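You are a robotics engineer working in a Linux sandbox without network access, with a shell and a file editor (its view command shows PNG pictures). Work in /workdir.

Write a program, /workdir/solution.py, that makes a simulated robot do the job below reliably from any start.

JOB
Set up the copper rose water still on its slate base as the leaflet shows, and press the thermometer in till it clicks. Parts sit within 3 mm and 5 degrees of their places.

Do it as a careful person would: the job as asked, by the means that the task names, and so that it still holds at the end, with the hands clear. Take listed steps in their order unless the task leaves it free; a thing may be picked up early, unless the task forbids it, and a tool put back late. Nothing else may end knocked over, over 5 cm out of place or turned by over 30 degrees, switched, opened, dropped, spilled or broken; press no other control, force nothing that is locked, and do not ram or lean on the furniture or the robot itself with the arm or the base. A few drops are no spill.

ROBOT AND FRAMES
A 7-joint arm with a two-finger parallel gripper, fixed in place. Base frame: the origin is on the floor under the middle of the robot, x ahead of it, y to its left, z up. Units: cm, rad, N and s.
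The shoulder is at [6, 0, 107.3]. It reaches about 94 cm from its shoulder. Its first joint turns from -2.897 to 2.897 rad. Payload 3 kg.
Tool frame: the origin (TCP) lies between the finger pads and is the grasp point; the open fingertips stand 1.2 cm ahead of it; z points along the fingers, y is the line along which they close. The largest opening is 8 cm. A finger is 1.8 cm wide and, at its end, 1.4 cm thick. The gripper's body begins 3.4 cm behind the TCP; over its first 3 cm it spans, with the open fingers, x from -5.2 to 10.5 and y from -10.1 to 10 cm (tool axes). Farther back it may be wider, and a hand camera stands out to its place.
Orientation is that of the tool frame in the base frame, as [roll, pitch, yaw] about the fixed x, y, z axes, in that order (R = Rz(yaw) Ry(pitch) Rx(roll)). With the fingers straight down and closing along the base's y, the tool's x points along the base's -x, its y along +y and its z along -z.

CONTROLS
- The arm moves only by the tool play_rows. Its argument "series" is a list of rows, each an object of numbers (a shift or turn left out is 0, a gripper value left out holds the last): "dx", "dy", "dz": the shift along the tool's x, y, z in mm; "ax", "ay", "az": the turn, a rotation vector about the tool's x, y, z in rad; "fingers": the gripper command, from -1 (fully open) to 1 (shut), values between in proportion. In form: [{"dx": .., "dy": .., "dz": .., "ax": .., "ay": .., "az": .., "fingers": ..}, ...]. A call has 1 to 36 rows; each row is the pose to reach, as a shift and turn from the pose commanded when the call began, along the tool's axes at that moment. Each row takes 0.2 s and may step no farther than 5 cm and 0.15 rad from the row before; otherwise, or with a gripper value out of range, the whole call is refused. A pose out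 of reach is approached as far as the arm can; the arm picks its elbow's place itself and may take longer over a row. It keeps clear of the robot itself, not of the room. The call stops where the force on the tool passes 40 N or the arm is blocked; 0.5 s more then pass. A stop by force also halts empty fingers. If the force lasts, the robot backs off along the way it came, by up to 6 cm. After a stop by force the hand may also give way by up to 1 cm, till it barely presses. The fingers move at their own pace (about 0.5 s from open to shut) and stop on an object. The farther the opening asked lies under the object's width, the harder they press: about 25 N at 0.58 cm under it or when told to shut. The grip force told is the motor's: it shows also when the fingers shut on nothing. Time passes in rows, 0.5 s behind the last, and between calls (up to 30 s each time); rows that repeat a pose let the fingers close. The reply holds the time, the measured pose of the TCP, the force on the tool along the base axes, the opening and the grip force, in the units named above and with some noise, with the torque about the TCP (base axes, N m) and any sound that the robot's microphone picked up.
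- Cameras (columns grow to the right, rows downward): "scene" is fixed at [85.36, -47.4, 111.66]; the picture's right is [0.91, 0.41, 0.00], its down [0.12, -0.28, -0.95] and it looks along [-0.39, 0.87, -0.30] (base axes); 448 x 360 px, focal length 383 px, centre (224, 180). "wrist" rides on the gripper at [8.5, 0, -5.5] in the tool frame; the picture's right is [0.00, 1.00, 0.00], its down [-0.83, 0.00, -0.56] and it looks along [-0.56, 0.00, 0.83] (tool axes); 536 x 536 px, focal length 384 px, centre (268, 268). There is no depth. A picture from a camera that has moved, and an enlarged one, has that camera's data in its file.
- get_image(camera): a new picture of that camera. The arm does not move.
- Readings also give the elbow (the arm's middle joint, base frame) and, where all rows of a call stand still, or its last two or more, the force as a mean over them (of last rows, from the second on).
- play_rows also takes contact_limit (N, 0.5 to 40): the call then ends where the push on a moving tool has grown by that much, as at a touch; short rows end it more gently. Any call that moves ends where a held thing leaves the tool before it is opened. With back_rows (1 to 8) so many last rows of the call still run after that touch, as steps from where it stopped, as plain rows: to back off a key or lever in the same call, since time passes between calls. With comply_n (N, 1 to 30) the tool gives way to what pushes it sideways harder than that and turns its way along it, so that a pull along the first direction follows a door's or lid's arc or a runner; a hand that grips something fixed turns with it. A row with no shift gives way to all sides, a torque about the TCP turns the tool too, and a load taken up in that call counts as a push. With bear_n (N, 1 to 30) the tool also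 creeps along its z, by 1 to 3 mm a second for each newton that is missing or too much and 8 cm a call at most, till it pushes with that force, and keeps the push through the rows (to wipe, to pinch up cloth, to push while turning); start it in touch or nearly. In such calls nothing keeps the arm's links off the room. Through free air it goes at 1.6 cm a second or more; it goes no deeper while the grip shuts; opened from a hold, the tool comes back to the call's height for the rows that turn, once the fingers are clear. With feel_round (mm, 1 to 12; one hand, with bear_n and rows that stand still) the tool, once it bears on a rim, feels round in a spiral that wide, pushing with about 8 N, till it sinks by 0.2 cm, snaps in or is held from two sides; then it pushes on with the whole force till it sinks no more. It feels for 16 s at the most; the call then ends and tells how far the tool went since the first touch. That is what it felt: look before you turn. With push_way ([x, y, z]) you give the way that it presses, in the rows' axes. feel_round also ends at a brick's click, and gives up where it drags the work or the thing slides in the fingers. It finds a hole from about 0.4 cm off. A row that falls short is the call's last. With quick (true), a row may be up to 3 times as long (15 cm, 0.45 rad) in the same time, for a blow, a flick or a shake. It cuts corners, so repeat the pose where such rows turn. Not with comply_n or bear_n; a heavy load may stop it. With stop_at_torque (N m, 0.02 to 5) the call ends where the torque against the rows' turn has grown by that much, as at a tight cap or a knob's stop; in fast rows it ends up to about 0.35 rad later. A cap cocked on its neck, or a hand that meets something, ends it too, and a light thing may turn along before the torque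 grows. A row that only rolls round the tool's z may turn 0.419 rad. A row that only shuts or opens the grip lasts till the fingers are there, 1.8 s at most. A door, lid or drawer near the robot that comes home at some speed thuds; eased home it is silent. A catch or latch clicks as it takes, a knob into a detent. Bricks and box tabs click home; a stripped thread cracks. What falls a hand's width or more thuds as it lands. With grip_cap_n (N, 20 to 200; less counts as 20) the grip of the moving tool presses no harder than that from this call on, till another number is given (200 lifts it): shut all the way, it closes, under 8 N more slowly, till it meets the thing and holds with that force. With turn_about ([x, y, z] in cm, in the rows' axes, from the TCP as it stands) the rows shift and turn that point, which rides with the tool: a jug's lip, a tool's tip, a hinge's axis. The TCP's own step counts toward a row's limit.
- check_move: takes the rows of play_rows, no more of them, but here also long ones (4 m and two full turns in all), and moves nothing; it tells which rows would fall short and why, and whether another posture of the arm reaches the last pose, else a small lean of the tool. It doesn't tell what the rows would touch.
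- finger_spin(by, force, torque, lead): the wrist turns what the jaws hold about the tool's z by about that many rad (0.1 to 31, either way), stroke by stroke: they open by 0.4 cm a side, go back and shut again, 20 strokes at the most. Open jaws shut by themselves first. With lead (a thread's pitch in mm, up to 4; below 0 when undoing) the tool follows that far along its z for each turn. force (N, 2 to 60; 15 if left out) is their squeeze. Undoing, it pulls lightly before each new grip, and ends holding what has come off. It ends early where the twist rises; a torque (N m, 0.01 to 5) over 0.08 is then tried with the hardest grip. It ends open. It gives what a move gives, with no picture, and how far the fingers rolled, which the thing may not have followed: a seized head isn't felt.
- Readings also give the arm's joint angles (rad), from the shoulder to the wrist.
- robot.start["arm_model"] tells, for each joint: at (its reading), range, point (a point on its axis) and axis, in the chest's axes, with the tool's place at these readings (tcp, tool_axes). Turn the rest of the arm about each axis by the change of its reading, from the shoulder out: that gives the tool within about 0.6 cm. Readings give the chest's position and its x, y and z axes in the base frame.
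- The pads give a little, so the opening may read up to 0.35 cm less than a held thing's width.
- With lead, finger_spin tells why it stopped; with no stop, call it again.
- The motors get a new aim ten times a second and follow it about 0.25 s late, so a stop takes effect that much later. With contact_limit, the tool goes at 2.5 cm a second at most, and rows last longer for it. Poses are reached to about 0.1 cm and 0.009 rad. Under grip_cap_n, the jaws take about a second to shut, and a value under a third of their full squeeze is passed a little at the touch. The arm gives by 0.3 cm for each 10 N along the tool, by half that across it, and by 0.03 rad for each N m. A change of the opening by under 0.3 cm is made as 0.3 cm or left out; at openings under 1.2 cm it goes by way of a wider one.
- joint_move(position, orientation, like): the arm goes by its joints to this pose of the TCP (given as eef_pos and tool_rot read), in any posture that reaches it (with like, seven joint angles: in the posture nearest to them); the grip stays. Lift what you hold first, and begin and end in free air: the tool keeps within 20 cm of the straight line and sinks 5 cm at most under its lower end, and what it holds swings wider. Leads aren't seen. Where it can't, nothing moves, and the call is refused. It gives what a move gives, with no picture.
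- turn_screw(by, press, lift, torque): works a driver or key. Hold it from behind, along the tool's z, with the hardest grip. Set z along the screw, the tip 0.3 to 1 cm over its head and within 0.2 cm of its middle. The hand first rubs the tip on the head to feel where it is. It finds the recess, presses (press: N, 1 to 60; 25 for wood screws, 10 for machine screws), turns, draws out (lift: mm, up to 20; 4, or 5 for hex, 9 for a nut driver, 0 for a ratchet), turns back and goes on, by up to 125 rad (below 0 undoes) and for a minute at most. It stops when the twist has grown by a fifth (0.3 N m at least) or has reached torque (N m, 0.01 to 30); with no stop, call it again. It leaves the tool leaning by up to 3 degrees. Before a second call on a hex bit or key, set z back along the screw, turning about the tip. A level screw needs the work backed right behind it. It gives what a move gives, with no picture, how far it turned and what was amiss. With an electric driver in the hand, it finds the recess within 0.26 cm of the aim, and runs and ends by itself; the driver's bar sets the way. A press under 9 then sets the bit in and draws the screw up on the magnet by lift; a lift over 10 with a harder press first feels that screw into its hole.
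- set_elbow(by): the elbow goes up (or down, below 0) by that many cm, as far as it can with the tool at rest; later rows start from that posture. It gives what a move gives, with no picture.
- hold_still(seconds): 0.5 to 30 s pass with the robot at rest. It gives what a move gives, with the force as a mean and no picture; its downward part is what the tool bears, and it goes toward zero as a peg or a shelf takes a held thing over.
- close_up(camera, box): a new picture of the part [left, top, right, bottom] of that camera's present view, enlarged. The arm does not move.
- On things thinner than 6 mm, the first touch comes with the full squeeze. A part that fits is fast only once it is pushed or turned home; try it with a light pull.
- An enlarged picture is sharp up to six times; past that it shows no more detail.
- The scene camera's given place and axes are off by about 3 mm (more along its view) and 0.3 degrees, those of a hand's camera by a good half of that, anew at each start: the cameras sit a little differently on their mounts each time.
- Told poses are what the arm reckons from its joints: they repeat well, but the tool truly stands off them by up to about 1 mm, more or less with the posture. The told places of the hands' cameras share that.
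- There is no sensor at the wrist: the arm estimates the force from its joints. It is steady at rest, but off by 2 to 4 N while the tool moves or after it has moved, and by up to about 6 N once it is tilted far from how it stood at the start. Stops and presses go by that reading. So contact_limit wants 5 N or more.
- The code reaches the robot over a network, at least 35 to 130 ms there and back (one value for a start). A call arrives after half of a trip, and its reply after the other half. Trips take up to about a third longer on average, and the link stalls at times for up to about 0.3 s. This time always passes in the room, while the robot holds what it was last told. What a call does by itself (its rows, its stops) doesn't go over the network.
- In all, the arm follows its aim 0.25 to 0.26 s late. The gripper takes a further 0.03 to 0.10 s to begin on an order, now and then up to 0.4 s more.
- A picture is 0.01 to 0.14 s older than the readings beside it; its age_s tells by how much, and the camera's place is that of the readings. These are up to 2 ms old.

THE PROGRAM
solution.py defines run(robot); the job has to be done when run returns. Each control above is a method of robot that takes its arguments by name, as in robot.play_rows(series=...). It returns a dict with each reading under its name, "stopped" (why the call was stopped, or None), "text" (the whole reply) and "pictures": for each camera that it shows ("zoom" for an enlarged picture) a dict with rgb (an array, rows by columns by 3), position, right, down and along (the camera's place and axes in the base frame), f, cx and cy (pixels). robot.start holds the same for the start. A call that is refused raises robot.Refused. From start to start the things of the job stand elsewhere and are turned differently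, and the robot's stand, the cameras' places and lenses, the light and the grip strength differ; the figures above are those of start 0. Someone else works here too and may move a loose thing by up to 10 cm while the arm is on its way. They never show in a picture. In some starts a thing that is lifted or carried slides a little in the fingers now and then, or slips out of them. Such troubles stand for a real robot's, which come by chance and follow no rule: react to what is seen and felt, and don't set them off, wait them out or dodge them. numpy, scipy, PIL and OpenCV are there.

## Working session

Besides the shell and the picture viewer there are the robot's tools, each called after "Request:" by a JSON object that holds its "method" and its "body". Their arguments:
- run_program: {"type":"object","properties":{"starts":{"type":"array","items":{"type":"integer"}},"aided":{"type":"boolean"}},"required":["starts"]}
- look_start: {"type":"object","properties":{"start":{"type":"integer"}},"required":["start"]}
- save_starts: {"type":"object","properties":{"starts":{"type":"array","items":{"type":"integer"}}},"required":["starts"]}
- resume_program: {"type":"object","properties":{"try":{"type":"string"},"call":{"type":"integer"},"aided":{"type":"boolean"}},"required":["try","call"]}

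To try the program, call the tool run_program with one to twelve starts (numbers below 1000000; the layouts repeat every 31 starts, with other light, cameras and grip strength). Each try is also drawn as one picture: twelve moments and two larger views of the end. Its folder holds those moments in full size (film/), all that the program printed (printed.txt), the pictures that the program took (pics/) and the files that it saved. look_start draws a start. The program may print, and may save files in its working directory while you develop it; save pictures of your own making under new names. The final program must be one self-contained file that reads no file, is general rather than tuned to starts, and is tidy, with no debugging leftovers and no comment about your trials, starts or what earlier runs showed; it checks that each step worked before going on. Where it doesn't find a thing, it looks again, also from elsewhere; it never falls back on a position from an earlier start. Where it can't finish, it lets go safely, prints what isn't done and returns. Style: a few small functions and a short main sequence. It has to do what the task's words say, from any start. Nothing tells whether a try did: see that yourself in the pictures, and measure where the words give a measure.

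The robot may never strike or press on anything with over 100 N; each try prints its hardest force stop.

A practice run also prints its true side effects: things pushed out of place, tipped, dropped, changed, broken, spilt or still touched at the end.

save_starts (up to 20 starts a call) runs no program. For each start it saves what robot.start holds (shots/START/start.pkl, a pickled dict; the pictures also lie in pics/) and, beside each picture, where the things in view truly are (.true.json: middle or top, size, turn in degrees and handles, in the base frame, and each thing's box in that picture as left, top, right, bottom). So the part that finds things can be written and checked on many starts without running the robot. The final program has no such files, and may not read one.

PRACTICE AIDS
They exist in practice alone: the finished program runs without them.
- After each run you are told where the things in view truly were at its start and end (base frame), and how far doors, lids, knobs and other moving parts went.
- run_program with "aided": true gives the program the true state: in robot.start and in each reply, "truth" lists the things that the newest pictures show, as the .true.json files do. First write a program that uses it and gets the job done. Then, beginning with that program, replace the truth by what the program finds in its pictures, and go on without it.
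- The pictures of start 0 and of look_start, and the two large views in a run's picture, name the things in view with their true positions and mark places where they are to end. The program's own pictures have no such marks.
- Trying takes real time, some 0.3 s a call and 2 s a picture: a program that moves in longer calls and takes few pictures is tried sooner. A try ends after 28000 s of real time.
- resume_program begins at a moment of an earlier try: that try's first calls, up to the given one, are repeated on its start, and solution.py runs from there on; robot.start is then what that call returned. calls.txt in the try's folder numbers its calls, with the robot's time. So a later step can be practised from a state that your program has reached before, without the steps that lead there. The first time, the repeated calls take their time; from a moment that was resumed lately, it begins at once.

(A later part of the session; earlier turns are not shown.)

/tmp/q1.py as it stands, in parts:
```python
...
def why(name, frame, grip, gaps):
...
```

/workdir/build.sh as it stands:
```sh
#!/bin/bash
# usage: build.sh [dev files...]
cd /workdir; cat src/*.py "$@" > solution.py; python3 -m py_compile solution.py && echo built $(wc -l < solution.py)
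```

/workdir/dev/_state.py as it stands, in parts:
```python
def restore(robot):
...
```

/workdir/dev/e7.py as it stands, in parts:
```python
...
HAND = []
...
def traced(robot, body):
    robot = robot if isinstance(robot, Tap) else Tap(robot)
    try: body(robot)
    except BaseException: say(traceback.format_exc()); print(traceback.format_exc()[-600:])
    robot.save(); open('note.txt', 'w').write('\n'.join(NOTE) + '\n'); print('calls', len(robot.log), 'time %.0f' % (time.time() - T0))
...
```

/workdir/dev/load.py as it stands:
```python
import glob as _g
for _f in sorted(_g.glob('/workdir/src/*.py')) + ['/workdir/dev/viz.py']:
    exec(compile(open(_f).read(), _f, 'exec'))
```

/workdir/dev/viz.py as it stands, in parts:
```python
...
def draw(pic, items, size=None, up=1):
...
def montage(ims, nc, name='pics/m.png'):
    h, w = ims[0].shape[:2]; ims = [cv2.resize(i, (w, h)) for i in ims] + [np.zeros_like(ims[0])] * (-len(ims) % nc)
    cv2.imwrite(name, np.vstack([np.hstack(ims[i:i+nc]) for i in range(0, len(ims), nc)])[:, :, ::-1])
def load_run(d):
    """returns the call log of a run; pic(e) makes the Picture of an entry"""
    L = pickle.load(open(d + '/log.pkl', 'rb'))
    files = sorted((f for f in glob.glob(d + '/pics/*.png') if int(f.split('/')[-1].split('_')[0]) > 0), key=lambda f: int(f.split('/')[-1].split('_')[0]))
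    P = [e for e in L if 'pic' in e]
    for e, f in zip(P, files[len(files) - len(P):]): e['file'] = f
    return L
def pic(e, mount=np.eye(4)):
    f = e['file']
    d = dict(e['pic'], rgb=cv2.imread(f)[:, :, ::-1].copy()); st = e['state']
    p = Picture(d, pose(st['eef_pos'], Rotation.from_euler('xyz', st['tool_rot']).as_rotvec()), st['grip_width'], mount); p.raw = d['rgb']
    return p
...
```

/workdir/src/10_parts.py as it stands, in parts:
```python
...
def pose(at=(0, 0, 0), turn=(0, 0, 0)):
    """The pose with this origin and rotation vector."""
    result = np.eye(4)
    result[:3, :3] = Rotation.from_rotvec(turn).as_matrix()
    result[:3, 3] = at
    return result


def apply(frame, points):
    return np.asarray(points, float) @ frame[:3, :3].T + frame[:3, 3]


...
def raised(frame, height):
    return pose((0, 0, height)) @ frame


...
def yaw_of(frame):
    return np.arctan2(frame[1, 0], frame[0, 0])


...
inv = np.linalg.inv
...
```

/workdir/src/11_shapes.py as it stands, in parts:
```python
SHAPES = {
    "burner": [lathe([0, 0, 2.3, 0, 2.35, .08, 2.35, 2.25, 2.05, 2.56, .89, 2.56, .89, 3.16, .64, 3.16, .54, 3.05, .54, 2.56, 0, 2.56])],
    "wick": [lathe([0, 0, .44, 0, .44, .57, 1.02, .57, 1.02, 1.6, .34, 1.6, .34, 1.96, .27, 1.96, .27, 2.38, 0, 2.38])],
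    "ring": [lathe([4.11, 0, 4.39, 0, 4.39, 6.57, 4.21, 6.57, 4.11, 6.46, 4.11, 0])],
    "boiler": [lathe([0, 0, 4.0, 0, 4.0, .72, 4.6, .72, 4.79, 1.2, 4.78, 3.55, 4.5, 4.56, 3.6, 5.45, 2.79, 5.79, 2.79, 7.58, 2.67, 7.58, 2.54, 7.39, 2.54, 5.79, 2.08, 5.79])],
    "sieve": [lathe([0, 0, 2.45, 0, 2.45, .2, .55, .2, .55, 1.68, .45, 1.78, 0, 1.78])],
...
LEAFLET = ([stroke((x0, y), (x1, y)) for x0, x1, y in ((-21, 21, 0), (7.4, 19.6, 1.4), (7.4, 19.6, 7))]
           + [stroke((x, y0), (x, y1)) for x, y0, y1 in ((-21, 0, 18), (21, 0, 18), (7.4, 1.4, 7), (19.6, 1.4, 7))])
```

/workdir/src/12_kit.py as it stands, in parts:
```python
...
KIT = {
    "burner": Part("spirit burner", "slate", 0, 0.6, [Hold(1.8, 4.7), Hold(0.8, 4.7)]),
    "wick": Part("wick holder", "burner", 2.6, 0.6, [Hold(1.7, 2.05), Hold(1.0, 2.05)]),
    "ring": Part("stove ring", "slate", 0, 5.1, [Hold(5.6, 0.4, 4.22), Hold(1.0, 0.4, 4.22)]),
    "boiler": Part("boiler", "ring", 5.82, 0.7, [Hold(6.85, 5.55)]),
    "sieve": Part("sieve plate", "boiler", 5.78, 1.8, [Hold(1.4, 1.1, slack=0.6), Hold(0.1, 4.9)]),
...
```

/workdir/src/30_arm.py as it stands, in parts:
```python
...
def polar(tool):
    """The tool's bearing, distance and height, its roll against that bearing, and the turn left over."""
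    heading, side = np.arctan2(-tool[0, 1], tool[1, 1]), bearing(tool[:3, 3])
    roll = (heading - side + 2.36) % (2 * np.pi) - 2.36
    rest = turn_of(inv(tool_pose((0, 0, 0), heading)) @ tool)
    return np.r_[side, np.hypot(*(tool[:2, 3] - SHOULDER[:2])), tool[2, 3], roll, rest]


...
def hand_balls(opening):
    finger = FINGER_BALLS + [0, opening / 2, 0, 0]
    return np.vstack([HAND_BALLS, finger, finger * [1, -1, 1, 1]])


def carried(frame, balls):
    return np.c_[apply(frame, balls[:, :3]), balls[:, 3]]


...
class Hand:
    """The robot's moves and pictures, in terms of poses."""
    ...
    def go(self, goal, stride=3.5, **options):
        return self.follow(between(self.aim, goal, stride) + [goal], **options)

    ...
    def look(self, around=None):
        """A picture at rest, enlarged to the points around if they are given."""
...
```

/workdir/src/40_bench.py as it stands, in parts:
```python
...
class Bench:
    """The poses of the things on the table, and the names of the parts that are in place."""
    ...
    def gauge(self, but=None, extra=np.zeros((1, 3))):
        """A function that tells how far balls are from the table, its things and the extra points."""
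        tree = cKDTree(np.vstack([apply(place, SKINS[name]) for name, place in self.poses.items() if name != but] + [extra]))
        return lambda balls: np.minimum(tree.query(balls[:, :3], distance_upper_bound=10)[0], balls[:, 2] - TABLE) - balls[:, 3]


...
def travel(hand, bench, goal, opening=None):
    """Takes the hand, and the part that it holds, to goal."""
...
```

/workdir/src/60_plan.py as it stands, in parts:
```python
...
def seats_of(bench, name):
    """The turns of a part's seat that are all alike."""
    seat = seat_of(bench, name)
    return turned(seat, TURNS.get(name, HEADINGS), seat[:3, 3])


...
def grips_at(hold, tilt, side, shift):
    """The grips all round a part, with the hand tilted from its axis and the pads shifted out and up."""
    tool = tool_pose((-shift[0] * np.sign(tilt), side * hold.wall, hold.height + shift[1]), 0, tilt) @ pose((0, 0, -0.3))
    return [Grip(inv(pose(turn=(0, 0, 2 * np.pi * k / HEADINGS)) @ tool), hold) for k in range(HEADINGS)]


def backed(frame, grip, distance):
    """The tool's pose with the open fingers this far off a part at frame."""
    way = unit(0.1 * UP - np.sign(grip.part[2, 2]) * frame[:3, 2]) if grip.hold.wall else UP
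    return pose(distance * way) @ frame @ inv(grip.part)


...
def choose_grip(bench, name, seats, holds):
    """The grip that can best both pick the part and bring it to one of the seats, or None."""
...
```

```bash
cd /workdir; cp -r src /tmp/src_018; cut -c1-170 runs/018_start26/note.txt | head -120
```

```text
 SURVEY#13 
 HUNT#38 coil [41.4  5.9 74. ] 0.32 e[ 0.02 -0.12  0.13] t90/90.7 88s
 HUNT#44 coil [41.2 10.  74. ] 0.17 e[-0.53  0.74  0.31] t90/85.6 39s
 HUNT#51 coil [45.3  7.  74. ] 0.18 e[ 6.17 -1.06  0.33] t90/81.9 88s
 HUNT#58 coil [44.2  3.1 74. ] 0.17 e[ 3.56 -2.75  0.76] t90/90.7 90s
 HUNT#100 coil [41.2  6.1 74. ] 0.22 e[-0.05 -0.24  0.3 ] t90/87.6 76s
 HUNT#106 coil [40.2 10.  74. ] 0.16 e[-0.57  0.73  0.35] t90/85.5 64s
 HUNT#112 coil [45.3  5.9 74. ] 0.19 e[ 6.19 -1.07  0.4 ] t90/82.4 70s
 HUNT#119 coil [44.2  9.8 74. ] 0.14 e[0.12 0.54 0.25] t90/87.8 65s
burner #119 t479/1018
 plan lean 0->0 tilt 0 hold 1.8 pick 0.0 seat 0.2 1s
 see#123 0.63 d[-0.02  0.05  0.02] e[-0.03 -0.04 -0.02] t0/0.2
 TROUBLE#127 it slipped out of the fingers
 HUNT#140 burner [50.1 47.9 74. ] 0.47 e[ 0.46 -0.22  0.21] t0/154.0 4s
 HUNT#140 coil [50.1 47.9 74. ] 0.18 e[ 8.46 40.31  0.33] t90/82.1 25s
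 HUNT#146 coil [50.5 48.  74. ] 0.17 e[ 8.57 40.79  0.13] t90/89.5 61s
 HUNT#152 coil [39.1 41.1 75.8] 0.16 e[-4.21 34.92  2.38] t90/77.6 65s
 SURVEY#152 ['coil']
 HUNT#176 coil [41.4  5.9 74. ] 0.33 e[ 0.03 -0.13  0.07] t90/90.5 70s
 HUNT#182 coil [41.2 10.  74. ] 0.16 e[-0.54  0.73  0.32] t90/85.9 27s
 HUNT#188 coil [45.3  7.  74. ] 0.20 e[ 6.19 -1.05  0.4 ] t90/82.9 63s
 HUNT#194 coil [44.2  3.1 74. ] 0.14 e[ 3.56 -2.34  0.62] t90/72.9 74s
 HUNT#235 coil [41.2  6.1 74. ] 0.21 e[ 0.12 -0.01  0.17] t90/90.0 73s
 HUNT#241 coil [40.2 10.  74. ] 0.16 e[-0.57  0.75  0.36] t90/85.2 69s
 HUNT#247 coil [45.3  5.9 74. ] 0.19 e[ 6.14 -1.48  0.86] t90/86.0 65s
 HUNT#254 coil [44.2  9.8 74. ] 0.13 e[0.17 0.18 0.33] t90/96.8 70s
burner #254 t1081/2021
 plan lean 154->0 none 2s
 plan lean 154->0 none 5s
 plan lean 154->20 none 5s
 plan lean 154->40 none 5s
 plan lean 154->90 tilt 120 hold 0.8 pick 2.5 seat 1.9 1s
 see#258 0.40 d[ 0.03  0.   -0.66] e[ 0.51 -0.15 -0.44] t0/153.5
 grip#264 w4.75 d[-0.44  0.06  0.58][0.03 0.36 0.02] e[ 0.19  0.07 -1.13] t0/171.5
 TROUBLE#264 it can't be set down as it is held
 lower#269 h0.02 
 HUNT#282 burner [51.2 47.6 74. ] 0.45 e[ 0.47 -0.23  0.08] t0/166.7 5s
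 HUNT#282 coil [51.2 47.6 74. ] 0.18 e[ 8.45 40.35  0.32] t90/83.7 30s
 HUNT#288 coil [50.7 47.1 74. ] 0.16 e[ 7.86 41.12  3.2 ] t90/32.8 64s
 HUNT#294 coil [39.1 41.1 75.8] 0.18 e[-4.23 34.94  2.43] t90/78.1 68s
 SURVEY#294 ['coil']
 HUNT#319 coil [41.4  5.9 74. ] 0.31 e[ 0.02 -0.13  0.11] t90/90.6 64s
 HUNT#326 coil [41.2 10.  74. ] 0.14 e[-0.37  1.04  0.58] t90/76.7 29s
 HUNT#332 coil [45.3  7.  74. ] 0.21 e[ 6.06 -0.7   0.33] t90/86.0 66s
 HUNT#338 coil [44.2  3.1 74. ] 0.15 e[ 3.54 -2.75  0.78] t90/90.4 68s
 HUNT#379 coil [41.2  6.1 74. ] 0.22 e[ 0.13 -0.33  0.18] t90/94.2 67s
 HUNT#385 coil [40.2 10.  74. ] 0.15 e[-1.72  1.92  2.97] t90/149.9 68s
 HUNT#391 coil [45.3  5.9 74. ] 0.19 e[ 6.13 -1.5   0.73] t90/88.7 63s
 HUNT#398 coil [44.2  9.8 74. ] 0.12 e[0.12 0.15 0.43] t90/106.0 63s
burner #398 t1717/2981
 plan lean 167->0 none 1s
 plan lean 167->0 none 6s
 plan lean 167->20 none 6s
 plan lean 167->40 none 5s
 plan lean 167->90 tilt 120 hold 0.8 pick 4.4 seat 1.2 0s
 see#402 0.44 d[-0.26 -0.05 -0.62] e[ 0.23 -0.12 -0.56] t0/169.2
 grip#408 w4.64 d[-0.3  -0.01  0.28][-0.01  0.25 -0.  ] e[ 0.08  0.15 -0.76] t3/169.7
 TROUBLE#408 it can't be set down as it is held
 lower#413 h0.21 touch
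 HUNT#426 burner [51.1 47.3 74. ] 0.49 e[ 0.49 -0.01  0.25] t0/152.2 4s
 HUNT#426 coil [51.1 47.3 74. ] 0.19 e[ 8.68 40.07  0.35] t90/84.5 28s
 HUNT#432 coil [50.9 47.3 74. ] 0.18 e[ 8.8  40.02  0.37] t90/83.7 66s
 HUNT#438 coil [39.1 41.1 75.8] 0.16 e[-3.38 34.04  2.38] t90/76.5 59s
 SURVEY#438 ['coil']
 HUNT#464 coil [41.4  5.9 74. ] 0.32 e[ 0.02 -0.13  0.11] t90/90.5 63s
 HUNT#470 coil [41.2 10.  74. ] 0.17 e[-0.54  0.73  0.32] t90/85.9 26s
 HUNT#476 coil [45.3  7.  74. ] 0.20 e[ 6.07 -0.72  0.39] t90/85.5 64s
 HUNT#483 coil [44.2  3.1 74. ] 0.16 e[ 3.55 -2.75  0.77] t90/90.3 62s
 HUNT#524 coil [41.2  6.1 74. ] 0.21 e[-0.15 -0.05  0.33] t90/96.9 61s
 HUNT#530 coil [40.2 10.  74. ] 0.15 e[-0.57  0.74  0.35] t90/85.6 64s
 HUNT#536 coil [45.3  5.9 74. ] 0.18 e[ 6.13 -1.5   0.81] t90/88.5 64s
 HUNT#543 coil [44.2  9.8 74. ] 0.11 e[3.97 4.65 3.79] t90/65.9 58s
burner #543 t2351/3899
 plan lean 152->0 none 2s
 plan lean 152->0 none 4s
 plan lean 152->20 none 4s
 plan lean 152->40 none 4s
 plan lean 152->90 tilt 120 hold 0.8 pick 2.4 seat 1.4 1s
 see#547 0.29 d[-0.12  0.03 -0.72] e[ 0.29  0.11 -0.51] t0/155.5
 grip#553 w4.73 d[-0.56  0.06  0.33][-0.03 -0.16  0.02] e[ 0.7   0.01 -1.05] t1/146.9
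 grip#555 w4.73 d[0.06 0.02 0.01][-0.    0.   -0.01] e[ 1.18  0.31 -0.05] t57/90.1
 lower#557 h0.55 touch
 HUNT#569 burner [67.4 -9.5 74. ] 0.53 e[ 0.03 -0.09  0.01] t0/0.3 5s
 HUNT#569 coil [67.4 -9.5 74. ] 0.13 e[ 26.78 -18.65   2.63] t90/33.1 27s
 HUNT#576 coil [ 69.4 -11.   74. ] 0.18 e[ 27.05 -18.7    2.63] t90/32.7 62s
 HUNT#583 coil [ 68.3 -14.9  74. ] 0.15 e[ 27.07 -19.18   2.48] t90/36.6 65s
 HUNT#591 coil [39.1 41.1 75.8] 0.17 e[-3.1  32.62  2.37] t90/77.7 60s
 SURVEY#591 ['coil']
 HUNT#615 coil [41.4  5.9 74. ] 0.32 e[ 0.02 -0.13  0.13] t90/90.5 66s
 HUNT#621 coil [41.2 10.  74. ] 0.14 e[-0.41  0.72  0.7 ] t90/73.2 28s
 HUNT#627 coil [45.3  7.  74. ] 0.20 e[ 3.26 -2.24  1.36] t90/65.9 62s
 HUNT#633 coil [44.2  3.1 74. ] 0.17 e[ 3.55 -2.77  0.84] t90/90.4 64s
 HUNT#674 coil [41.2  6.1 74. ] 0.23 e[ 0.13 -0.32  0.15] t90/93.8 50s
 HUNT#680 coil [40.2 10.  74. ] 0.16 e[-0.56  0.72  0.34] t90/86.0 55s
 HUNT#686 coil [45.3  5.9 74. ] 0.18 e[ 6.15 -1.52  0.76] t90/88.8 78s
 HUNT#693 coil [44.2  9.8 74. ] 0.11 e[3.96 4.66 3.8 ] t90/66.0 74s
burner #693 t3024/4904
 plan lean 0->0 tilt 0 hold 1.8 pick 0.0 seat 0.2 1s
 see#697 0.68 d[ 0.    0.03 -0.03] e[ 0.04 -0.05 -0.02] t0/0.2
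 grip#703 w4.58 d[-0.02 -0.05  0.02][-0. -0.  0.] e[ 0.06 -0.08 -0.03] t0/0.1
 grip#705 w4.58 d[0.05 0.05 0.01][-0.    0.    0.01] e[ 0.04 -0.03 -0.07] t0/0.2
 lower#706 h0.87 touch
 grip#708 w4.58 d[-0.02  0.01  0.02][-0.    0.    0.01] e[-0.04 -0.07 -0.01] t0/0.2
 lower#710 h-0.04 
 see#713 0.65 d[-0.03 -0.   -0.04] e[ 0.06 -0.06 -0.06] t0/0.1
wick #713 t3089/4942
 plan lean 0->0 tilt 0 hold 1.7 pick 1.5 seat 0.0 1s
 see#718 0.52 d[-0.07  0.07  0.04] e[ 0.01 -0.02 -0.08] t0/0.7
 grip#724 w1.99 d[-0.05 -0.04  0.03][-0.    0.   -0.01] e[ 0.   -0.09 -0.06] t0/0.8
 grip#726 w1.99 d[0.03 0.05 0.04][0.01 0.   0.  ] e[-0.05 -0.01 -0.06] t1/0.7
 lower#728 h-0.03 
 see#731 0.53 d[ 0.09 -0.09  0.09] e[ 0.04 -0.15 -0.02] t0/0.9
ring #731 t3117/4963
 plan lean 0->0 tilt 0 hold 5.6 pick 0.0 seat 0.0 1s
 see#736 0.75 d[-0.01  0.06 -0.03] e[ 0.01 -0.04 -0.06] t0/0.1
 grip#742 w0.23 d[ 0.05  0.04 -0.01][-0.   -0.   -0.02] e[-0.02 -0.05 -0.07] t0/0.2
 grip#744 w0.23 d[-0.01 -0.03 -0.  ][0. 0. 0.] e[ 0.02  0.   -0.07] t0/0.1
 lower#747 h-0.04 touch
 see#750 0.64 d[-0.02 -0.05 -0.  ] e[-0.04 -0.01 -0.02] t0/0.1
boiler #750 t3149/4990
```

```bash
cd /workdir && sed -n '/^basket/,$p' runs/018_start25/note.txt | cut -c1-170; echo ------; sed -n '/^boiler/,$p' runs/018_start3/note.txt | cut -c1-170 | head -40
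```

```text
basket #164 t314/445
 plan lean 0->0 none 0s
 plan lean 0->0 none 1s
 plan lean 0->20 none 1s
 plan lean 0->90 none 1s
 TROUBLE#166 there is no way to grip it
 HUNT#178 basket [88.7 29.8 74. ] 0.38 e[ 0.03 -0.02 -0.03] t0/0.6 40s
 HUNT#185 basket [89.2 29.7 74. ] 0.32 e[-0.08  0.06 -0.01] t0/1.4 36s
 HUNT#191 basket [91.7 33.  74. ] 0.23 e[ 0.34  0.99 -0.24] t0/104.8 10s
 HUNT#198 basket [90.7 26.  74. ] 0.17 e[ 3.6  -4.58  1.48] t0/150.2 31s
 HUNT#205 basket [93.2 29.2 74. ] 0.19 e[ 1.93 -2.06 -0.26] t0/97.2 37s
 HUNT#211 basket [61.8 11.4 89.6] 0.44 e[-26.83 -18.72  15.68] t0/163.1 33s
basket #213 t522/750
 plan lean 163->0 none 2s
 plan lean 163->0 none 5s
 plan lean 163->20 none 5s
 plan lean 163->90 tilt 100 hold 1.6 pick 7.8 seat 0.1 1s
 see#217 0.01 d[ 0.5  -0.23  0.42] e[-25.97 -19.09  16.22] t0/155.9
 TROUBLE#217 it is not where it was
 HUNT#230 basket [61.8 11.4 89.6] 0.41 e[-26.68 -18.27  15.56] t0/164.8 21s
 HUNT#236 basket [61.9 11.1 74. ] 0.40 e[-29.27 -16.14   4.06] t0/41.3 24s
 HUNT#242 basket [53.7  7.  74. ] 0.23 e[-37.78 -22.99   1.9 ] t0/80.1 25s
 HUNT#248 basket [53.5  3.  74. ] 0.27 e[-38.06 -28.96  -0.45] t0/91.5 25s
 HUNT#255 basket [88. 31. 74.] 0.47 e[ 0.03  0.01 -0.03] t0/0.5 9s
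basket #257 t720/978
 plan lean 0->0 none 0s
 plan lean 0->0 none 1s
 plan lean 0->20 none 1s
 plan lean 0->90 none 1s
 TROUBLE#259 there is no way to grip it
 HUNT#272 basket [88.7 29.9 74. ] 0.38 e[ 0.01 -0.02 -0.02] t0/0.4 22s
 HUNT#279 basket [89.  29.7 74. ] 0.39 e[ 0.01  0.02 -0.03] t0/0.7 21s
 HUNT#285 basket [91.5 33.  74. ] 0.18 e[ 0.09  0.45 -0.55] t0/119.5 7s
 HUNT#291 basket [93.  29.2 74. ] 0.19 e[ 2.07 -2.04 -0.31] t0/97.3 19s
 HUNT#299 basket [90.5 26.  74. ] 0.22 e[ 4.11 -5.25  1.01] t0/150.3 20s
 HUNT#305 basket [61.8 11.4 89.6] 0.40 e[-26.58 -18.45  15.59] t0/162.5 22s
basket #307 t909/1199
 plan lean 163->0 none 1s
 plan lean 163->0 none 5s
 plan lean 163->20 none 5s
 plan lean 163->90 tilt 100 hold 1.6 pick 7.8 seat 0.1 1s
 see#311 0.45 d[ 0.35 -0.01  0.56] e[-26.53 -18.55  16.07] t0/168.8
 TROUBLE#314 the fingers did not close on it
 HUNT#326 basket [61.8 11.4 89.6] 0.41 e[-26.56 -18.42  15.61] t0/162.0 22s
 HUNT#332 basket [62.2 11.3 74. ] 0.46 e[-28.04 -15.96   3.14] t0/45.8 24s
basket #334 t1012/1318
 plan lean 46->0 none 1s
 plan lean 46->0 none 2s
 plan lean 46->20 none 2s
 plan lean 46->90 none 2s
 TROUBLE#336 there is no way to grip it
 HUNT#348 basket [60.8 13.7 74. ] 0.27 e[-29.42 -13.45   0.06] t0/78.6 24s
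 HUNT#354 basket [61.8 11.4 89.6] 0.42 e[-26.61 -18.29  15.58] t0/163.7 23s
 HUNT#361 basket [53.7  7.7 74. ] 0.26 e[-37.75 -22.93   1.92] t0/79.6 23s
 HUNT#369 basket [53.5  3.7 74. ] 0.25 e[-33.45 -23.73   0.16] t0/99.1 23s
 HUNT#376 basket [89. 31. 74.] 0.39 e[ 0.02 -0.04 -0.02] t0/0.5 8s
basket #378 t1196/1519
 plan lean 164->0 none 1s
 plan lean 164->0 none 4s
 plan lean 164->20 none 4s
 plan lean 164->90 tilt 100 hold 1.6 pick 7.7 seat 1.0 1s
 see#382 0.36 d[ 0.62  0.12 -0.32] e[-26.1  -18.41  15.23] t0/166.4
 TROUBLE#385 the fingers did not close on it
 TROUBLE#390 the arm did not get where it was sent
------
boiler #81 t160/275
 plan lean 1->0 tilt 30 hold 6.8 pick 1.0 seat 0.4 1s
 see#86 0.76 d[0.08 0.04 0.05] e[-0.01  0.13  0.02] t0/0.2
 TROUBLE#89 the fingers did not close on it
 HUNT#103 boiler [46.9 77.3 74. ] 0.11 e[-8.96 -0.49  1.67] t0/63.5 25s
 HUNT#110 boiler [55.6 77.3 74. ] 0.65 e[-0.17  0.15 -0.04] t0/0.5 28s
boiler #112 t257/390
 plan lean 1->0 none 0s
 plan lean 1->0 none 0s
 plan lean 1->20 none 0s
 plan lean 1->90 none 0s
 TROUBLE#114 there is no way to grip it
 HUNT#126 boiler [54.8 76.5 74. ] 0.64 e[-0.17  0.17 -0.02] t0/0.4 30s
boiler #128 t304/449
 plan lean 0->0 none 0s
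 plan lean 0->0 none 0s
 plan lean 0->20 none 0s
 plan lean 0->90 none 0s
 TROUBLE#130 there is no way to grip it
 HUNT#143 boiler [54.8 76.6 74. ] 0.65 e[-0.17  0.16 -0.02] t0/0.4 41s
boiler #145 t353/519
 plan lean 0->0 none 0s
 plan lean 0->0 none 0s
 plan lean 0->20 none 0s
 plan lean 0->90 none 0s
 TROUBLE#147 there is no way to grip it
 HUNT#160 boiler [54.8 76.6 74. ] 0.65 e[-0.15  0.15 -0.03] t0/0.4 35s
boiler #162 t403/587
 plan lean 0->0 none 0s
 plan lean 0->0 none 0s
 plan lean 0->20 none 0s
 plan lean 0->90 none 0s
 TROUBLE#164 there is no way to grip it
 HUNT#176 boiler [54.8 76.5 74. ] 0.64 e[-0.17  0.14 -0.05] t0/0.5 26s
boiler #178 t449/641
 plan lean 0->0 none 0s
 plan lean 0->0 none 0s
 plan lean 0->20 none 0s
 plan lean 0->90 none 0s
 TROUBLE#180 there is no way to grip it
```

```bash
cd /workdir && sed -n '/^coil/,/^lid/p' runs/018_start26/note.txt | cut -c1-170 | tail -22; for s in 29 5; do sed -n '/^funnel/,/^tripod/p' runs/018_start$s/note.txt; grep HUNT runs/018_start$s/note.txt; done; sed -n '/^sieve/,/^column/p' runs/018_start16/note.txt;  sed -n '1,/^wick/p' runs/018_start8/note.txt; sed -n '/^ring/,/^boiler/p' runs/018_start25/note.txt; grep -h press runs/018*/note.txt; cat dev/calls.py
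```

```text
coil #920 t3439/5226
 SURVEY#920 ['coil']
 HUNT#945 coil [41.4  5.9 74. ] 0.33 e[ 0.03 -0.13  0.12] t90/90.6 70s
 HUNT#951 coil [41.2 10.  74. ] 0.16 e[-0.55  0.73  0.31] t90/85.5 31s
 HUNT#957 coil [44.9  8.1 74. ] 0.17 e[ 6.16 -0.95  0.38] t90/83.2 29s
 HUNT#963 coil [44.2  3.1 74. ] 0.13 e[ 0.14 -5.21  5.96] t90/150.3 68s
 HUNT#1002 coil [41.2  6.1 74. ] 0.22 e[ 0.12 -0.    0.16] t90/89.7 70s
 HUNT#1008 coil [40.2 10.  74. ] 0.15 e[-1.7   1.92  2.99] t90/149.8 70s
 HUNT#1014 coil [44.2  3.5 74. ] 0.17 e[ 0.15 -0.51  0.36] t90/86.3 72s
 HUNT#1021 coil [44.2  8.8 74. ] 0.35 e[ 0.05 -0.1   0.09] t90/89.7 32s
 plan lean 90->0 tilt 40 hold 10.2 pick 2.7 seat 0.7 0s
 see#1025 0.34 d[-0.07 -0.06 -0.23] e[ 0.16 -0.05  0.28] t90/85.5
 grip#1031 w1.50 d[-0.83  0.12  1.26][ 0.01 -0.34 -0.03] e[-0.41  0.84 -0.08] t45/65.7
 grip#1033 w1.50 d[ 0.57 -0.01  0.1 ][ 0.02 -0.28  0.03] e[ 0.54  0.43 -0.55] t21/16.0
 lower#1036 h0.01 
 see#1039 0.51 d[-0.04 -0.05 -0.01] e[-0.07 -0.17  0.02] t0/0.2
lid #1039 t3927/5914
funnel #202 t382/514
 plan lean 61->0 tilt 50 hold 3.6 pick 0.1 seat 1.2 0s
 see#206 0.80 d[0.01 0.02 0.03] e[-0.04 -0.   -0.01] t61/60.9
 grip#212 w4.04 d[ 0.01 -0.05  0.1 ][ 0.01 -0.02 -0.01] e[ 0.   -0.03 -0.04] t62/61.8
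 grip#214 w4.04 d[-0.1   0.04 -0.04][-0.01 -0.    0.  ] e[-0.04  0.01 -0.02] t0/0.6
 lower#217 h-0.01 
 see#220 0.79 d[ 0.02 -0.01 -0.02] e[ 0.01 -0.05  0.01] t0/0.2
tripod #220 t412/555
 HUNT#37 funnel [45.7 -1.  74. ] 0.57 e[-0.04 -0.02 -0.03] t61/60.6 20s
funnel #215 t409/541
 plan lean 61->0 tilt 60 hold 3.6 pick 3.4 seat 1.8 2s
 see#219 0.59 d[-0.03  0.05  0.06] e[-0.    0.02  0.  ] t61/61.5
 grip#225 w4.06 d[ 0.04 -0.01 -0.  ][-0.01 -0.01 -0.  ] e[-0.07  0.01 -0.05] t61/61.1
 grip#228 w4.06 d[0.02 0.01 0.  ][-0.01 -0.01 -0.01] e[ 0.05 -0.02 -0.09] t0/0.4
 lower#231 h-0.06 
 see#234 0.74 d[ 0.02  0.02 -0.01] e[ 0.07 -0.01  0.03] t0/0.1
tripod #234 t444/582
 HUNT#43 funnel [51.6 28.3 74. ] 0.59 e[ 0.02 -0.02 -0.03] t61/60.9 21s
sieve #108 t223/340
 plan lean 0->0 tilt 20 hold 1.4 pick 4.4 seat 2.4 2s
 see#112 0.71 d[-0.01  0.02 -0.04] e[-0.01  0.01 -0.05] t0/0.4
 grip#118 w1.00 d[ 0.02  0.04 -0.03][-0.01  0.    0.01] e[ 0.01  0.05 -0.03] t0/0.3
 grip#120 w1.00 d[0.01 0.01 0.01][ 0.   -0.   -0.01] e[ 0.03  0.03 -0.04] t0/0.2
 lower#123 h-0.02 
 see#126 0.71 d[ 0.04  0.   -0.04] e[-0.05 -0.01 -0.05] t0/0.4
column #126 t252/370
 SURVEY#13 
burner #30 t59/182
 plan lean 0->0 tilt 0 hold 1.8 pick 0.0 seat 0.2 2s
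 see#34 0.04 d[ 0.38 -0.14  0.03] e[-3.19 -5.99  0.04] t0/0.1
 TROUBLE#34 it is not where it was
 HUNT#46 burner [19.1 32.8 74. ] 0.17 e[-6.01 -8.42  0.7 ] t0/84.0 6s
 HUNT#53 burner [20.6 37.4 74. ] 0.56 e[ 0.05 -0.12 -0.05] t0/0.5 8s
burner #53 t139/243
 plan lean 0->0 tilt 0 hold 1.8 pick 0.0 seat 0.2 2s
 see#57 0.62 d[-0.03  0.04  0.05] e[ 0.02 -0.08 -0.01] t0/0.3
 grip#63 w4.60 d[-0.   -0.03 -0.  ][-0.   -0.   -0.01] e[-0.   -0.1  -0.01] t0/0.2
 grip#65 w4.60 d[-0.03  0.04 -0.02][ 0. -0.  0.] e[ 0.05 -0.09  0.03] t0/0.2
 lower#67 h0.03 touch
 see#70 0.66 d[ 0.03  0.01 -0.01] e[ 0.07 -0.03 -0.02] t0/0.2
wick #70 t171/273
ring #68 t147/258
 plan lean 0->0 tilt 0 hold 5.6 pick 0.0 seat 0.0 2s
 see#73 0.75 d[ 0.07  0.01 -0.02] e[-0.    0.04 -0.03] t0/0.0
 TROUBLE#77 it slipped out of the fingers
 HUNT#90 ring [52.5 29.3 74. ] 0.60 e[-0.1  -0.    0.01] t0/0.7 24s
ring #92 t206/322
 plan lean 1->0 tilt 0 hold 5.6 pick 0.0 seat 0.0 1s
 see#96 0.75 d[ 0.04  0.01 -0.04] e[-0.04  0.03 -0.03] t0/0.0
 grip#102 w0.24 d[ 0.05  0.02 -0.02][ 0.    0.   -0.01] e[0.   0.02 0.02] t0/0.1
 grip#104 w0.20 d[-0.04  0.04  0.07][-0.01 -0.    0.  ] e[-0.03  0.    0.01] t0/0.2
 lower#107 h-0.04 touch
 see#110 0.63 d[-0.06 -0.05 -0.01] e[ 0.02  0.02 -0.02] t0/0.0
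boiler #110 t234/358
 press [0.07 0.   0.73] F2; [-0.04  0.07  0.76] F1; {'b': 10}[0.01 0.01 0.51] F10; {'b': 17}[0.06 0.   0.37] F16; {'b': 24}[0.08 0.02 0.01] F24 SNAP; [ 0.03  0.03 -0.01] F13; [0.   0.01 0.  ] F13;
 press [0.06 0.   0.94] F2; {'b': 10, 'f': 3}[-0.11  0.07  0.39] F10; [-0.06  0.07  0.42] F8; {'b': 10}[-0.08  0.07  0.41] F11; {'b': 17}[-0.05  0.09 -0.01] F17 SNAP; [-0.06  0.08 -0.01] F7; [-0.07  0.04 -0.01] F8;
 press [0.03 0.01 0.88] F1; {'b': 10, 'f': 3}[ 0.32 -0.06  0.41] F8; [-0.05 -0.06  0.4 ] F7; {'b': 10}[-0.03 -0.06  0.39] F11; {'b': 17}[-0.01 -0.07  0.31] F16; {'b': 24}[ 0.04 -0.07 -0.14] F24 SNAP; [ 0.03 -0.07 -0.14] F14; [ 0.02 -0.08 -0.14] F13;
 press [0.06 0.03 0.84] F1; {'b': 10, 'f': 3}[ 0.16 -0.14  0.44] F7; [ 0.07 -0.04  0.41] F7; {'b': 10}[ 0.08 -0.02  0.4 ] F9; {'b': 17}[ 0.12 -0.03 -0.03] F16 SNAP; [ 0.11 -0.03 -0.03] F9; [ 0.1  -0.02 -0.03] F9;
 press [0.04 0.06 0.93] F1; {'b': 10, 'f': 3}[ 0.11 -0.1   0.46] F7; [ 0.13 -0.07  0.48] F7; {'b': 10}[ 0.14 -0.05  0.47] F10; {'b': 17}[ 0.12 -0.02  0.01] F12 SNAP; [ 0.13 -0.01  0.01] F9; [ 0.07 -0.03 -0.  ] F7;
 press [0.03 0.01 0.57] F1; [-0.05 -0.03  0.59] F2; {'b': 10}[-0.03  0.01  0.49] F9; {'b': 17}[0.   0.01 0.37] F17; {'b': 24}[ 0.04  0.08 -0.12] F24 SNAP; [ 0.04  0.08 -0.11] F12; [-0.02  0.02 -0.13] F14;
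exec(open('/workdir/dev/load.py').read())
import sys
L=pickle.load(open(sys.argv[1]+'/log.pkl','rb'))
for e in L[int(sys.argv[2])-1:int(sys.argv[3])]:
    s=e['state']; T=pose(s['eef_pos'],Rotation.from_euler('xyz',s['tool_rot']).as_rotvec())
    if 'pic' in e: print(e['n'],e['name'],e['tag']); continue
    print(e['n'],e['name'],e['rows'],e['kw'] or '',np.round(s['eef_pos'],2),'pol',polar(T)[[1,3,4,5]].round(2),'q',np.round(s['joint angles'],1),'F',np.round(s['ft_force'],0),'w',s['grip_width'],s['stopped'] or '')
    if len(sys.argv)>4: print('    ',e['text'][:int(sys.argv[4])].replace('\n',' | '))
```

```bash
cd /workdir && python3 dev/calls.py 018_start25 382 393 2>&1 | cut -c1-260; cat > /tmp/q5.py <<'E'
exec(open('/tmp/q1.py').read().split("for i,n in")[0])
for r,n,k in (('018_start25','basket',164),('018_start3','boiler',112)):
    L=load_run('runs/'+r); S=[e for e in L if 'poses' in e and e['n']<=k][-1]; b=Bench(); b.poses=dict(S['poses']); b.done=S['done']
    gaps=b.gauge(n); print(r,n,b.poses[n][:3,3], apply(inv(b.poses['leaflet']),b.poses[n][:3,3]), b.poses['leaflet'][:3,3], np.degrees(yaw_of(b.poses['leaflet'])))
    for hold in KIT[n].holds:
      for tilt in range(-90,91,10):
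        c=Counter(why(n,b.poses[n],g,gaps) for sh in ((0,0),(0,.35),(.45,0),(.45,.35)) for g in grips_at(hold,np.radians(tilt),0,sh))
        if set(c)-{'flat','reach0'}: print(hold.height,tilt,dict(c))
E
python3 /tmp/q5.py
```

```text
Traceback (most recent call last):
  File "/workdir/dev/calls.py", line 3, in <module>
    L=pickle.load(open(sys.argv[1]+'/log.pkl','rb'))
                  ~~~~^^^^^^^^^^^^^^^^^^^^^^^^^^^^^
FileNotFoundError: [Errno 2] No such file or directory: '018_start25/log.pkl'
018_start25 basket [88.648 29.849 73.996] [-25.684  10.833   0.232] [79.002  3.695 74.035] -87.37025419023365
5.1 -60 {'reach0': 94, 'room0 hand ': 2}
5.1 -50 {'reach0': 78, 'room0 hand ': 16, 'room0 arm ': 2}
5.1 -40 {'reach0': 86, 'room0 hand ': 10}
5.1 -30 {'reach0': 90, 'room0 hand ': 6}
5.1 30 {'reach0': 89, 'room0 hand ': 7}
5.1 40 {'room0 hand ': 18, 'reach0': 78}
5.1 50 {'room0 hand ': 20, 'reach0': 74, 'room0 arm ': 2}
5.1 60 {'reach0': 92, 'room0 hand table': 2, 'room0 hand ': 2}
1.6 -50 {'reach0': 87, 'room0 hand ': 7, 'room0 arm ': 2}
1.6 -40 {'reach0': 90, 'room0 hand ': 6}
1.6 40 {'reach0': 85, 'room0 hand ': 9, 'room0 hand table': 1, 'room0 arm ': 1}
1.6 50 {'reach0': 84, 'room0 hand table': 12}
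018_start3 boiler [54.812 76.516 73.972] [-26.064  -4.446  -0.086] [75.164 59.637 74.053] -49.35295172992048
```

```bash
cd /workdir && python3 dev/calls.py runs/018_start25 382 393 2>&1 | cut -c1-260; cat > /tmp/q6.py <<'E'
exec(open('/workdir/dev/load.py').read())
L=load_run('runs/018_start25'); S=[e for e in L if 'poses' in e and e['n']<=164][-1]
E=[e for e in L if 'pic' in e and 164<e['n']<=178]
ims=[draw(pic(e,S['mount']),[(LEAFLET,S['poses']['leaflet']),(SHAPES['basket'],S['poses']['basket'])]) for e in E]
ims.append(cv2.imread('shots/25/pics/000_scene.png')[:,:,::-1])
montage(ims[:3]+ims[-3:],3)
print([x for e in L if e['truth'] for x in e['truth'] if x['name']=='leaflet'][-1])
E
python3 /tmp/q6.py
```

```text
382 close_up see basket
383 play_rows 4  [62.73 11.96 95.85] pol [57.98  0.42  0.14  1.22] q [ 0.4  1.3 -0.3  0.4 -0.3  2.5 -0.5] F [ 3. -1. -1.] w 6.24 
384 play_rows 6 {'contact_limit': 6} [62.74 11.95 93.41] pol [57.98  0.42  0.14  1.22] q [ 0.5  1.3 -0.3  0.5 -0.3  2.5 -0.4] F [ 3. -1. -1.] w 6.2 
385 play_rows 1 {'grip_cap_n': 25} [62.61 12.11 93.5 ] pol [57.89  0.41  0.14  1.22] q [ 0.5  1.3 -0.3  0.5 -0.3  2.5 -0.4] F [1. 3. 4.] w 5.6 
386 play_rows 1  [62.65 12.09 93.48] pol [57.93  0.41  0.13  1.22] q [ 0.5  1.3 -0.3  0.5 -0.3  2.5 -0.4] F [ 3. -1. -1.] w 6.2 
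387 play_rows 7  [62.61 11.93 99.34] pol [57.85  0.42  0.14  1.22] q [ 0.5  1.3 -0.5  0.5 -0.2  2.5 -0.6] F [ 2. -2. -0.] w 6.2 
388 play_rows 15  [62.61 11.92 99.62] pol [57.85  0.42  0.14  1.22] q [ 0.5  1.3 -0.5  0.4 -0.2  2.6 -0.6] F [ 2. -2. -2.] w 8.0 
389 play_rows 15  [ 62.58  11.87 100.01] pol [57.81  0.4   0.14  1.21] q [ 0.5  1.3 -0.5  0.5 -0.2  2.5 -0.6] F [ 2. -2. -1.] w 8.0 
390 play_rows 15  [ 62.45  11.7  100.44] pol [57.65  0.36  0.13  1.17] q [ 0.5  1.2 -0.5  0.5 -0.1  2.5 -0.5] F [ 2.  1. -1.] w 8.0 
391 play_rows 1  [ 62.53  11.67 100.48] pol [57.72  0.36  0.13  1.17] q [ 0.5  1.2 -0.5  0.5 -0.1  2.5 -0.5] F [2. 1. 0.] w 8.0 
392 play_rows 8  [ 62.37  11.64 102.13] pol [57.56  0.36  0.13  1.17] q [ 0.5  1.2 -0.5  0.4 -0.1  2.6 -0.5] F [ 3. -2. -4.] w 8.0 
393 play_rows 4  [ 62.19  11.59 103.88] pol [57.37  0.36  0.13  1.17] q [ 0.5  1.2 -0.6  0.4 -0.1  2.6 -0.6] F [ 3. -1. -2.] w 8.0 Traceback (most recent call last):
  File "/tmp/q6.py", line 7, in <module>
    print([x for e in L if e['truth'] for x in e['truth'] if x['name']=='leaflet'][-1])
          ~~~~~~~~~~~~~~~~~~~~~~~~~~~~~~~~~~~~~~~~~~~~~~~~~~~~~~~~~~~~~~~~~~~~~~~~^^^^
IndexError: list index out of range
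```

View /workdir/pics/m.png

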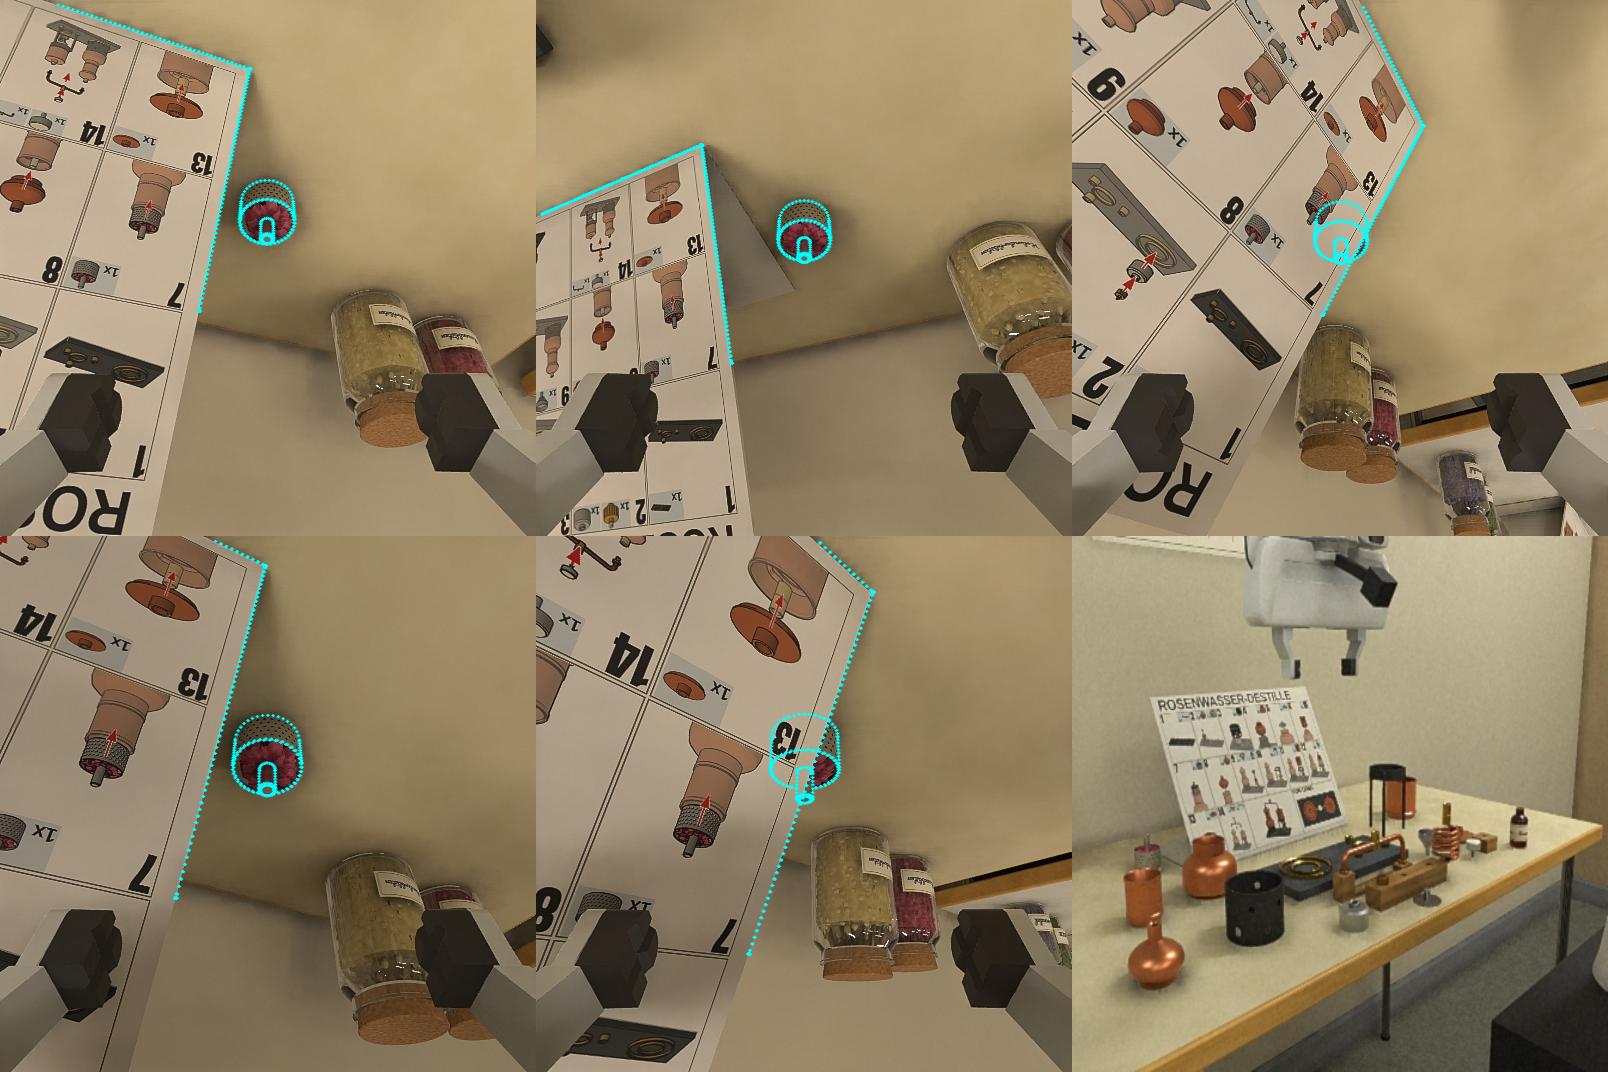

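```bash
cd /workdir && cat > dev/res.py <<'E'
"""res.py run call -> dev/_state.py with restore(robot) (empty hand)"""
exec(open('/workdir/dev/load.py').read())
import sys
L = pickle.load(open('runs/%s/log.pkl' % sys.argv[1], 'rb')); n = int(sys.argv[2])
S = [e for e in L if 'poses' in e and e['n'] <= n][-1]; print('state of call', S['n'], 'done', S['done'])
open('dev/_state.py', 'w').write('''def restore(robot):
    robot.start.setdefault("pictures", {})
    if "wrist" not in robot.start["pictures"]: robot.start["pictures"]["wrist"] = robot.get_image(camera="wrist")["pictures"]["wrist"]
    hand, bench = Hand(robot), Bench()
    bench.poses = {k: np.array(v) for k, v in %r.items()}
    bench.done, hand.mount = %r, np.array(%r)
    HAND[:] = [hand]
    return hand, bench
''' % ({k: v.tolist() for k, v in S['poses'].items()}, S['done'], S['mount'].tolist()))
E
python3 dev/res.py 018_start25 164; head -3 runs/018_start25/calls.txt; sed -n 163,167p runs/018_start25/calls.txt
cat > dev/x2.py <<'E'
def body(robot):
    hand, bench = restore(robot)
    leaflet = bench.poses.pop('leaflet'); name = 'basket'
    grip = choose_grip(bench, name, seats_of(bench, name), KIT[name].holds[:1])
    bench.poses['leaflet'] = leaflet
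    frame = bench.poses[name]; tool = backed(frame, grip, 0); print(polar(tool))
    start = raised(tool, 2) @ pose((0, 0, -12))
    travel(hand, bench, start, 2.5); robot.get_image(camera='scene')
    for d in range(11, -1, -1):
        ok = hand.go(raised(tool, 2) @ pose((0, 0, -d)), 0.3, contact_limit=6)
        balls = carried(hand.tool, hand_balls(2.5))
        print(d, ok, hand.reply['ft_force'], 'gap %.1f' % bench.gauge(name)(balls).min(), hand.reply['stopped'])
        if not ok: break
    robot.get_image(camera='scene'); robot.close_up(camera='scene', box=[20, 40, 240, 260]); hand.look()
    hand.go(start)
def run(robot): traced(robot, body)
E
./build.sh dev/log.py dev/e7.py dev/_state.py dev/x2.py
```

```text
state of call 164 done ['burner', 'wick', 'ring', 'boiler', 'sieve', 'column']
1 2.8 s play_rows
2 2.8 s get_image
3 6.7 s play_rows
163 313.9 s play_rows
164 313.9 s close_up
165 316.6 s play_rows
166 316.7 s get_image
167 319.6 s play_rows
built 1274
```

Request:
{"method": "resume_program", "body": {"try": "018_start25", "call": 166, "aided": true}}

```text
start 25: the program ran to its end; ended at 332 s after 13 calls; force stops 0; side effects: none; picture: runs/019_start25/film.png
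truly, at the start (base frame, cm): spirit burner middle [43.5, 17.0, 75.6], turned -158.0 degrees; wick holder middle [45.3, 8.5, 77.7], turned -90.0 degrees; stove ring middle [52.5, 29.3, 77.3], turned 140.0 degrees; copper boiler middle [70.5, 26.5, 77.8], turned -78.0 degrees; sieve plate middle [40.9, 2.0, 74.9], turned -75.0 degrees; copper column middle [67.8, 39.9, 77.1], turned 68.0 degrees; petal basket middle [88.7, 29.9, 76.8], turned 6.0 degrees; copper helmet middle [51.3, 45.7, 77.1], turned 46.0 degrees; rose water bottle middle [43.8, -33.7, 77.4], turned 9.0 degrees; steel funnel middle [54.1, -15.2, 76.0], turned -149.0 degrees; tripod middle [71.3, -20.7, 80.2], turned -85.0 degrees; cooler pot middle [76.2, -32.3, 77.9], turned -9.0 degrees; cooling coil middle [45.1, -8.8, 79.7], turned 169.0 degrees; cooler lid middle [55.7, -28.1, 75.1], turned 103.0 degrees; swan neck pipe middle [51.3, 4.0, 78.5], turned -90.0 degrees; dial thermometer middle [47.0, -21.1, 75.3], turned 87.0 degrees
truly, at the end (base frame, cm): spirit burner middle [61.8, 11.5, 77.4], turned -22.0 degrees; stove ring middle [61.7, 11.4, 79.1], turned 109.0 degrees; copper boiler middle [61.8, 11.5, 85.4], turned -93.0 degrees; copper column middle [61.8, 11.4, 91.3], turned 53.0 degrees; petal basket middle [88.7, 29.9, 76.8], turned 6.0 degrees; copper helmet middle [51.3, 45.7, 77.1], turned 46.0 degrees; rose water bottle middle [43.8, -33.7, 77.4], turned 9.0 degrees; steel funnel middle [54.1, -15.2, 76.0], turned -149.0 degrees; tripod middle [71.3, -20.7, 80.2], turned -85.0 degrees; cooler pot middle [76.2, -32.3, 77.9], turned -9.0 degrees; cooling coil middle [45.1, -8.8, 79.7], turned 169.0 degrees; cooler lid middle [55.7, -28.1, 75.1], turned 103.0 degrees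; swan neck pipe middle [51.3, 4.0, 78.5], turned -90.0 degrees; dial thermometer middle [47.0, -21.1, 75.3], turned 87.0 degrees; leaflet middle [89.3, 4.2, 87.3], turned -88.0 degrees; elderflower jar middle [99.4, 46.8, 81.4], turned -98.0 degrees
[ 0.35 87.73 79.36 -0.08 -0.   -0.52  0.  ]
11 True [-0.4, 0.8, 0.8] gap 2.0 None
10 True [-1.2, 1.6, -2.1] gap 1.3 None
9 True [-0.6, 3.0, -1.1] gap 0.8 None
8 True [-0.4, 2.8, 0.8] gap 0.6 None
7 True [1.1, -0.2, 0.7] gap 0.3 None
6 True [-1.1, 0.6, 2.2] gap -0.5 None
5 False [-0.1, 1.5, 0.7] gap -0.9 stopped in row 5: the force on the tool changed by as much as was asked; the commanded pose now lies on the row's line, as far along as the tool got
calls 13 time 175
```

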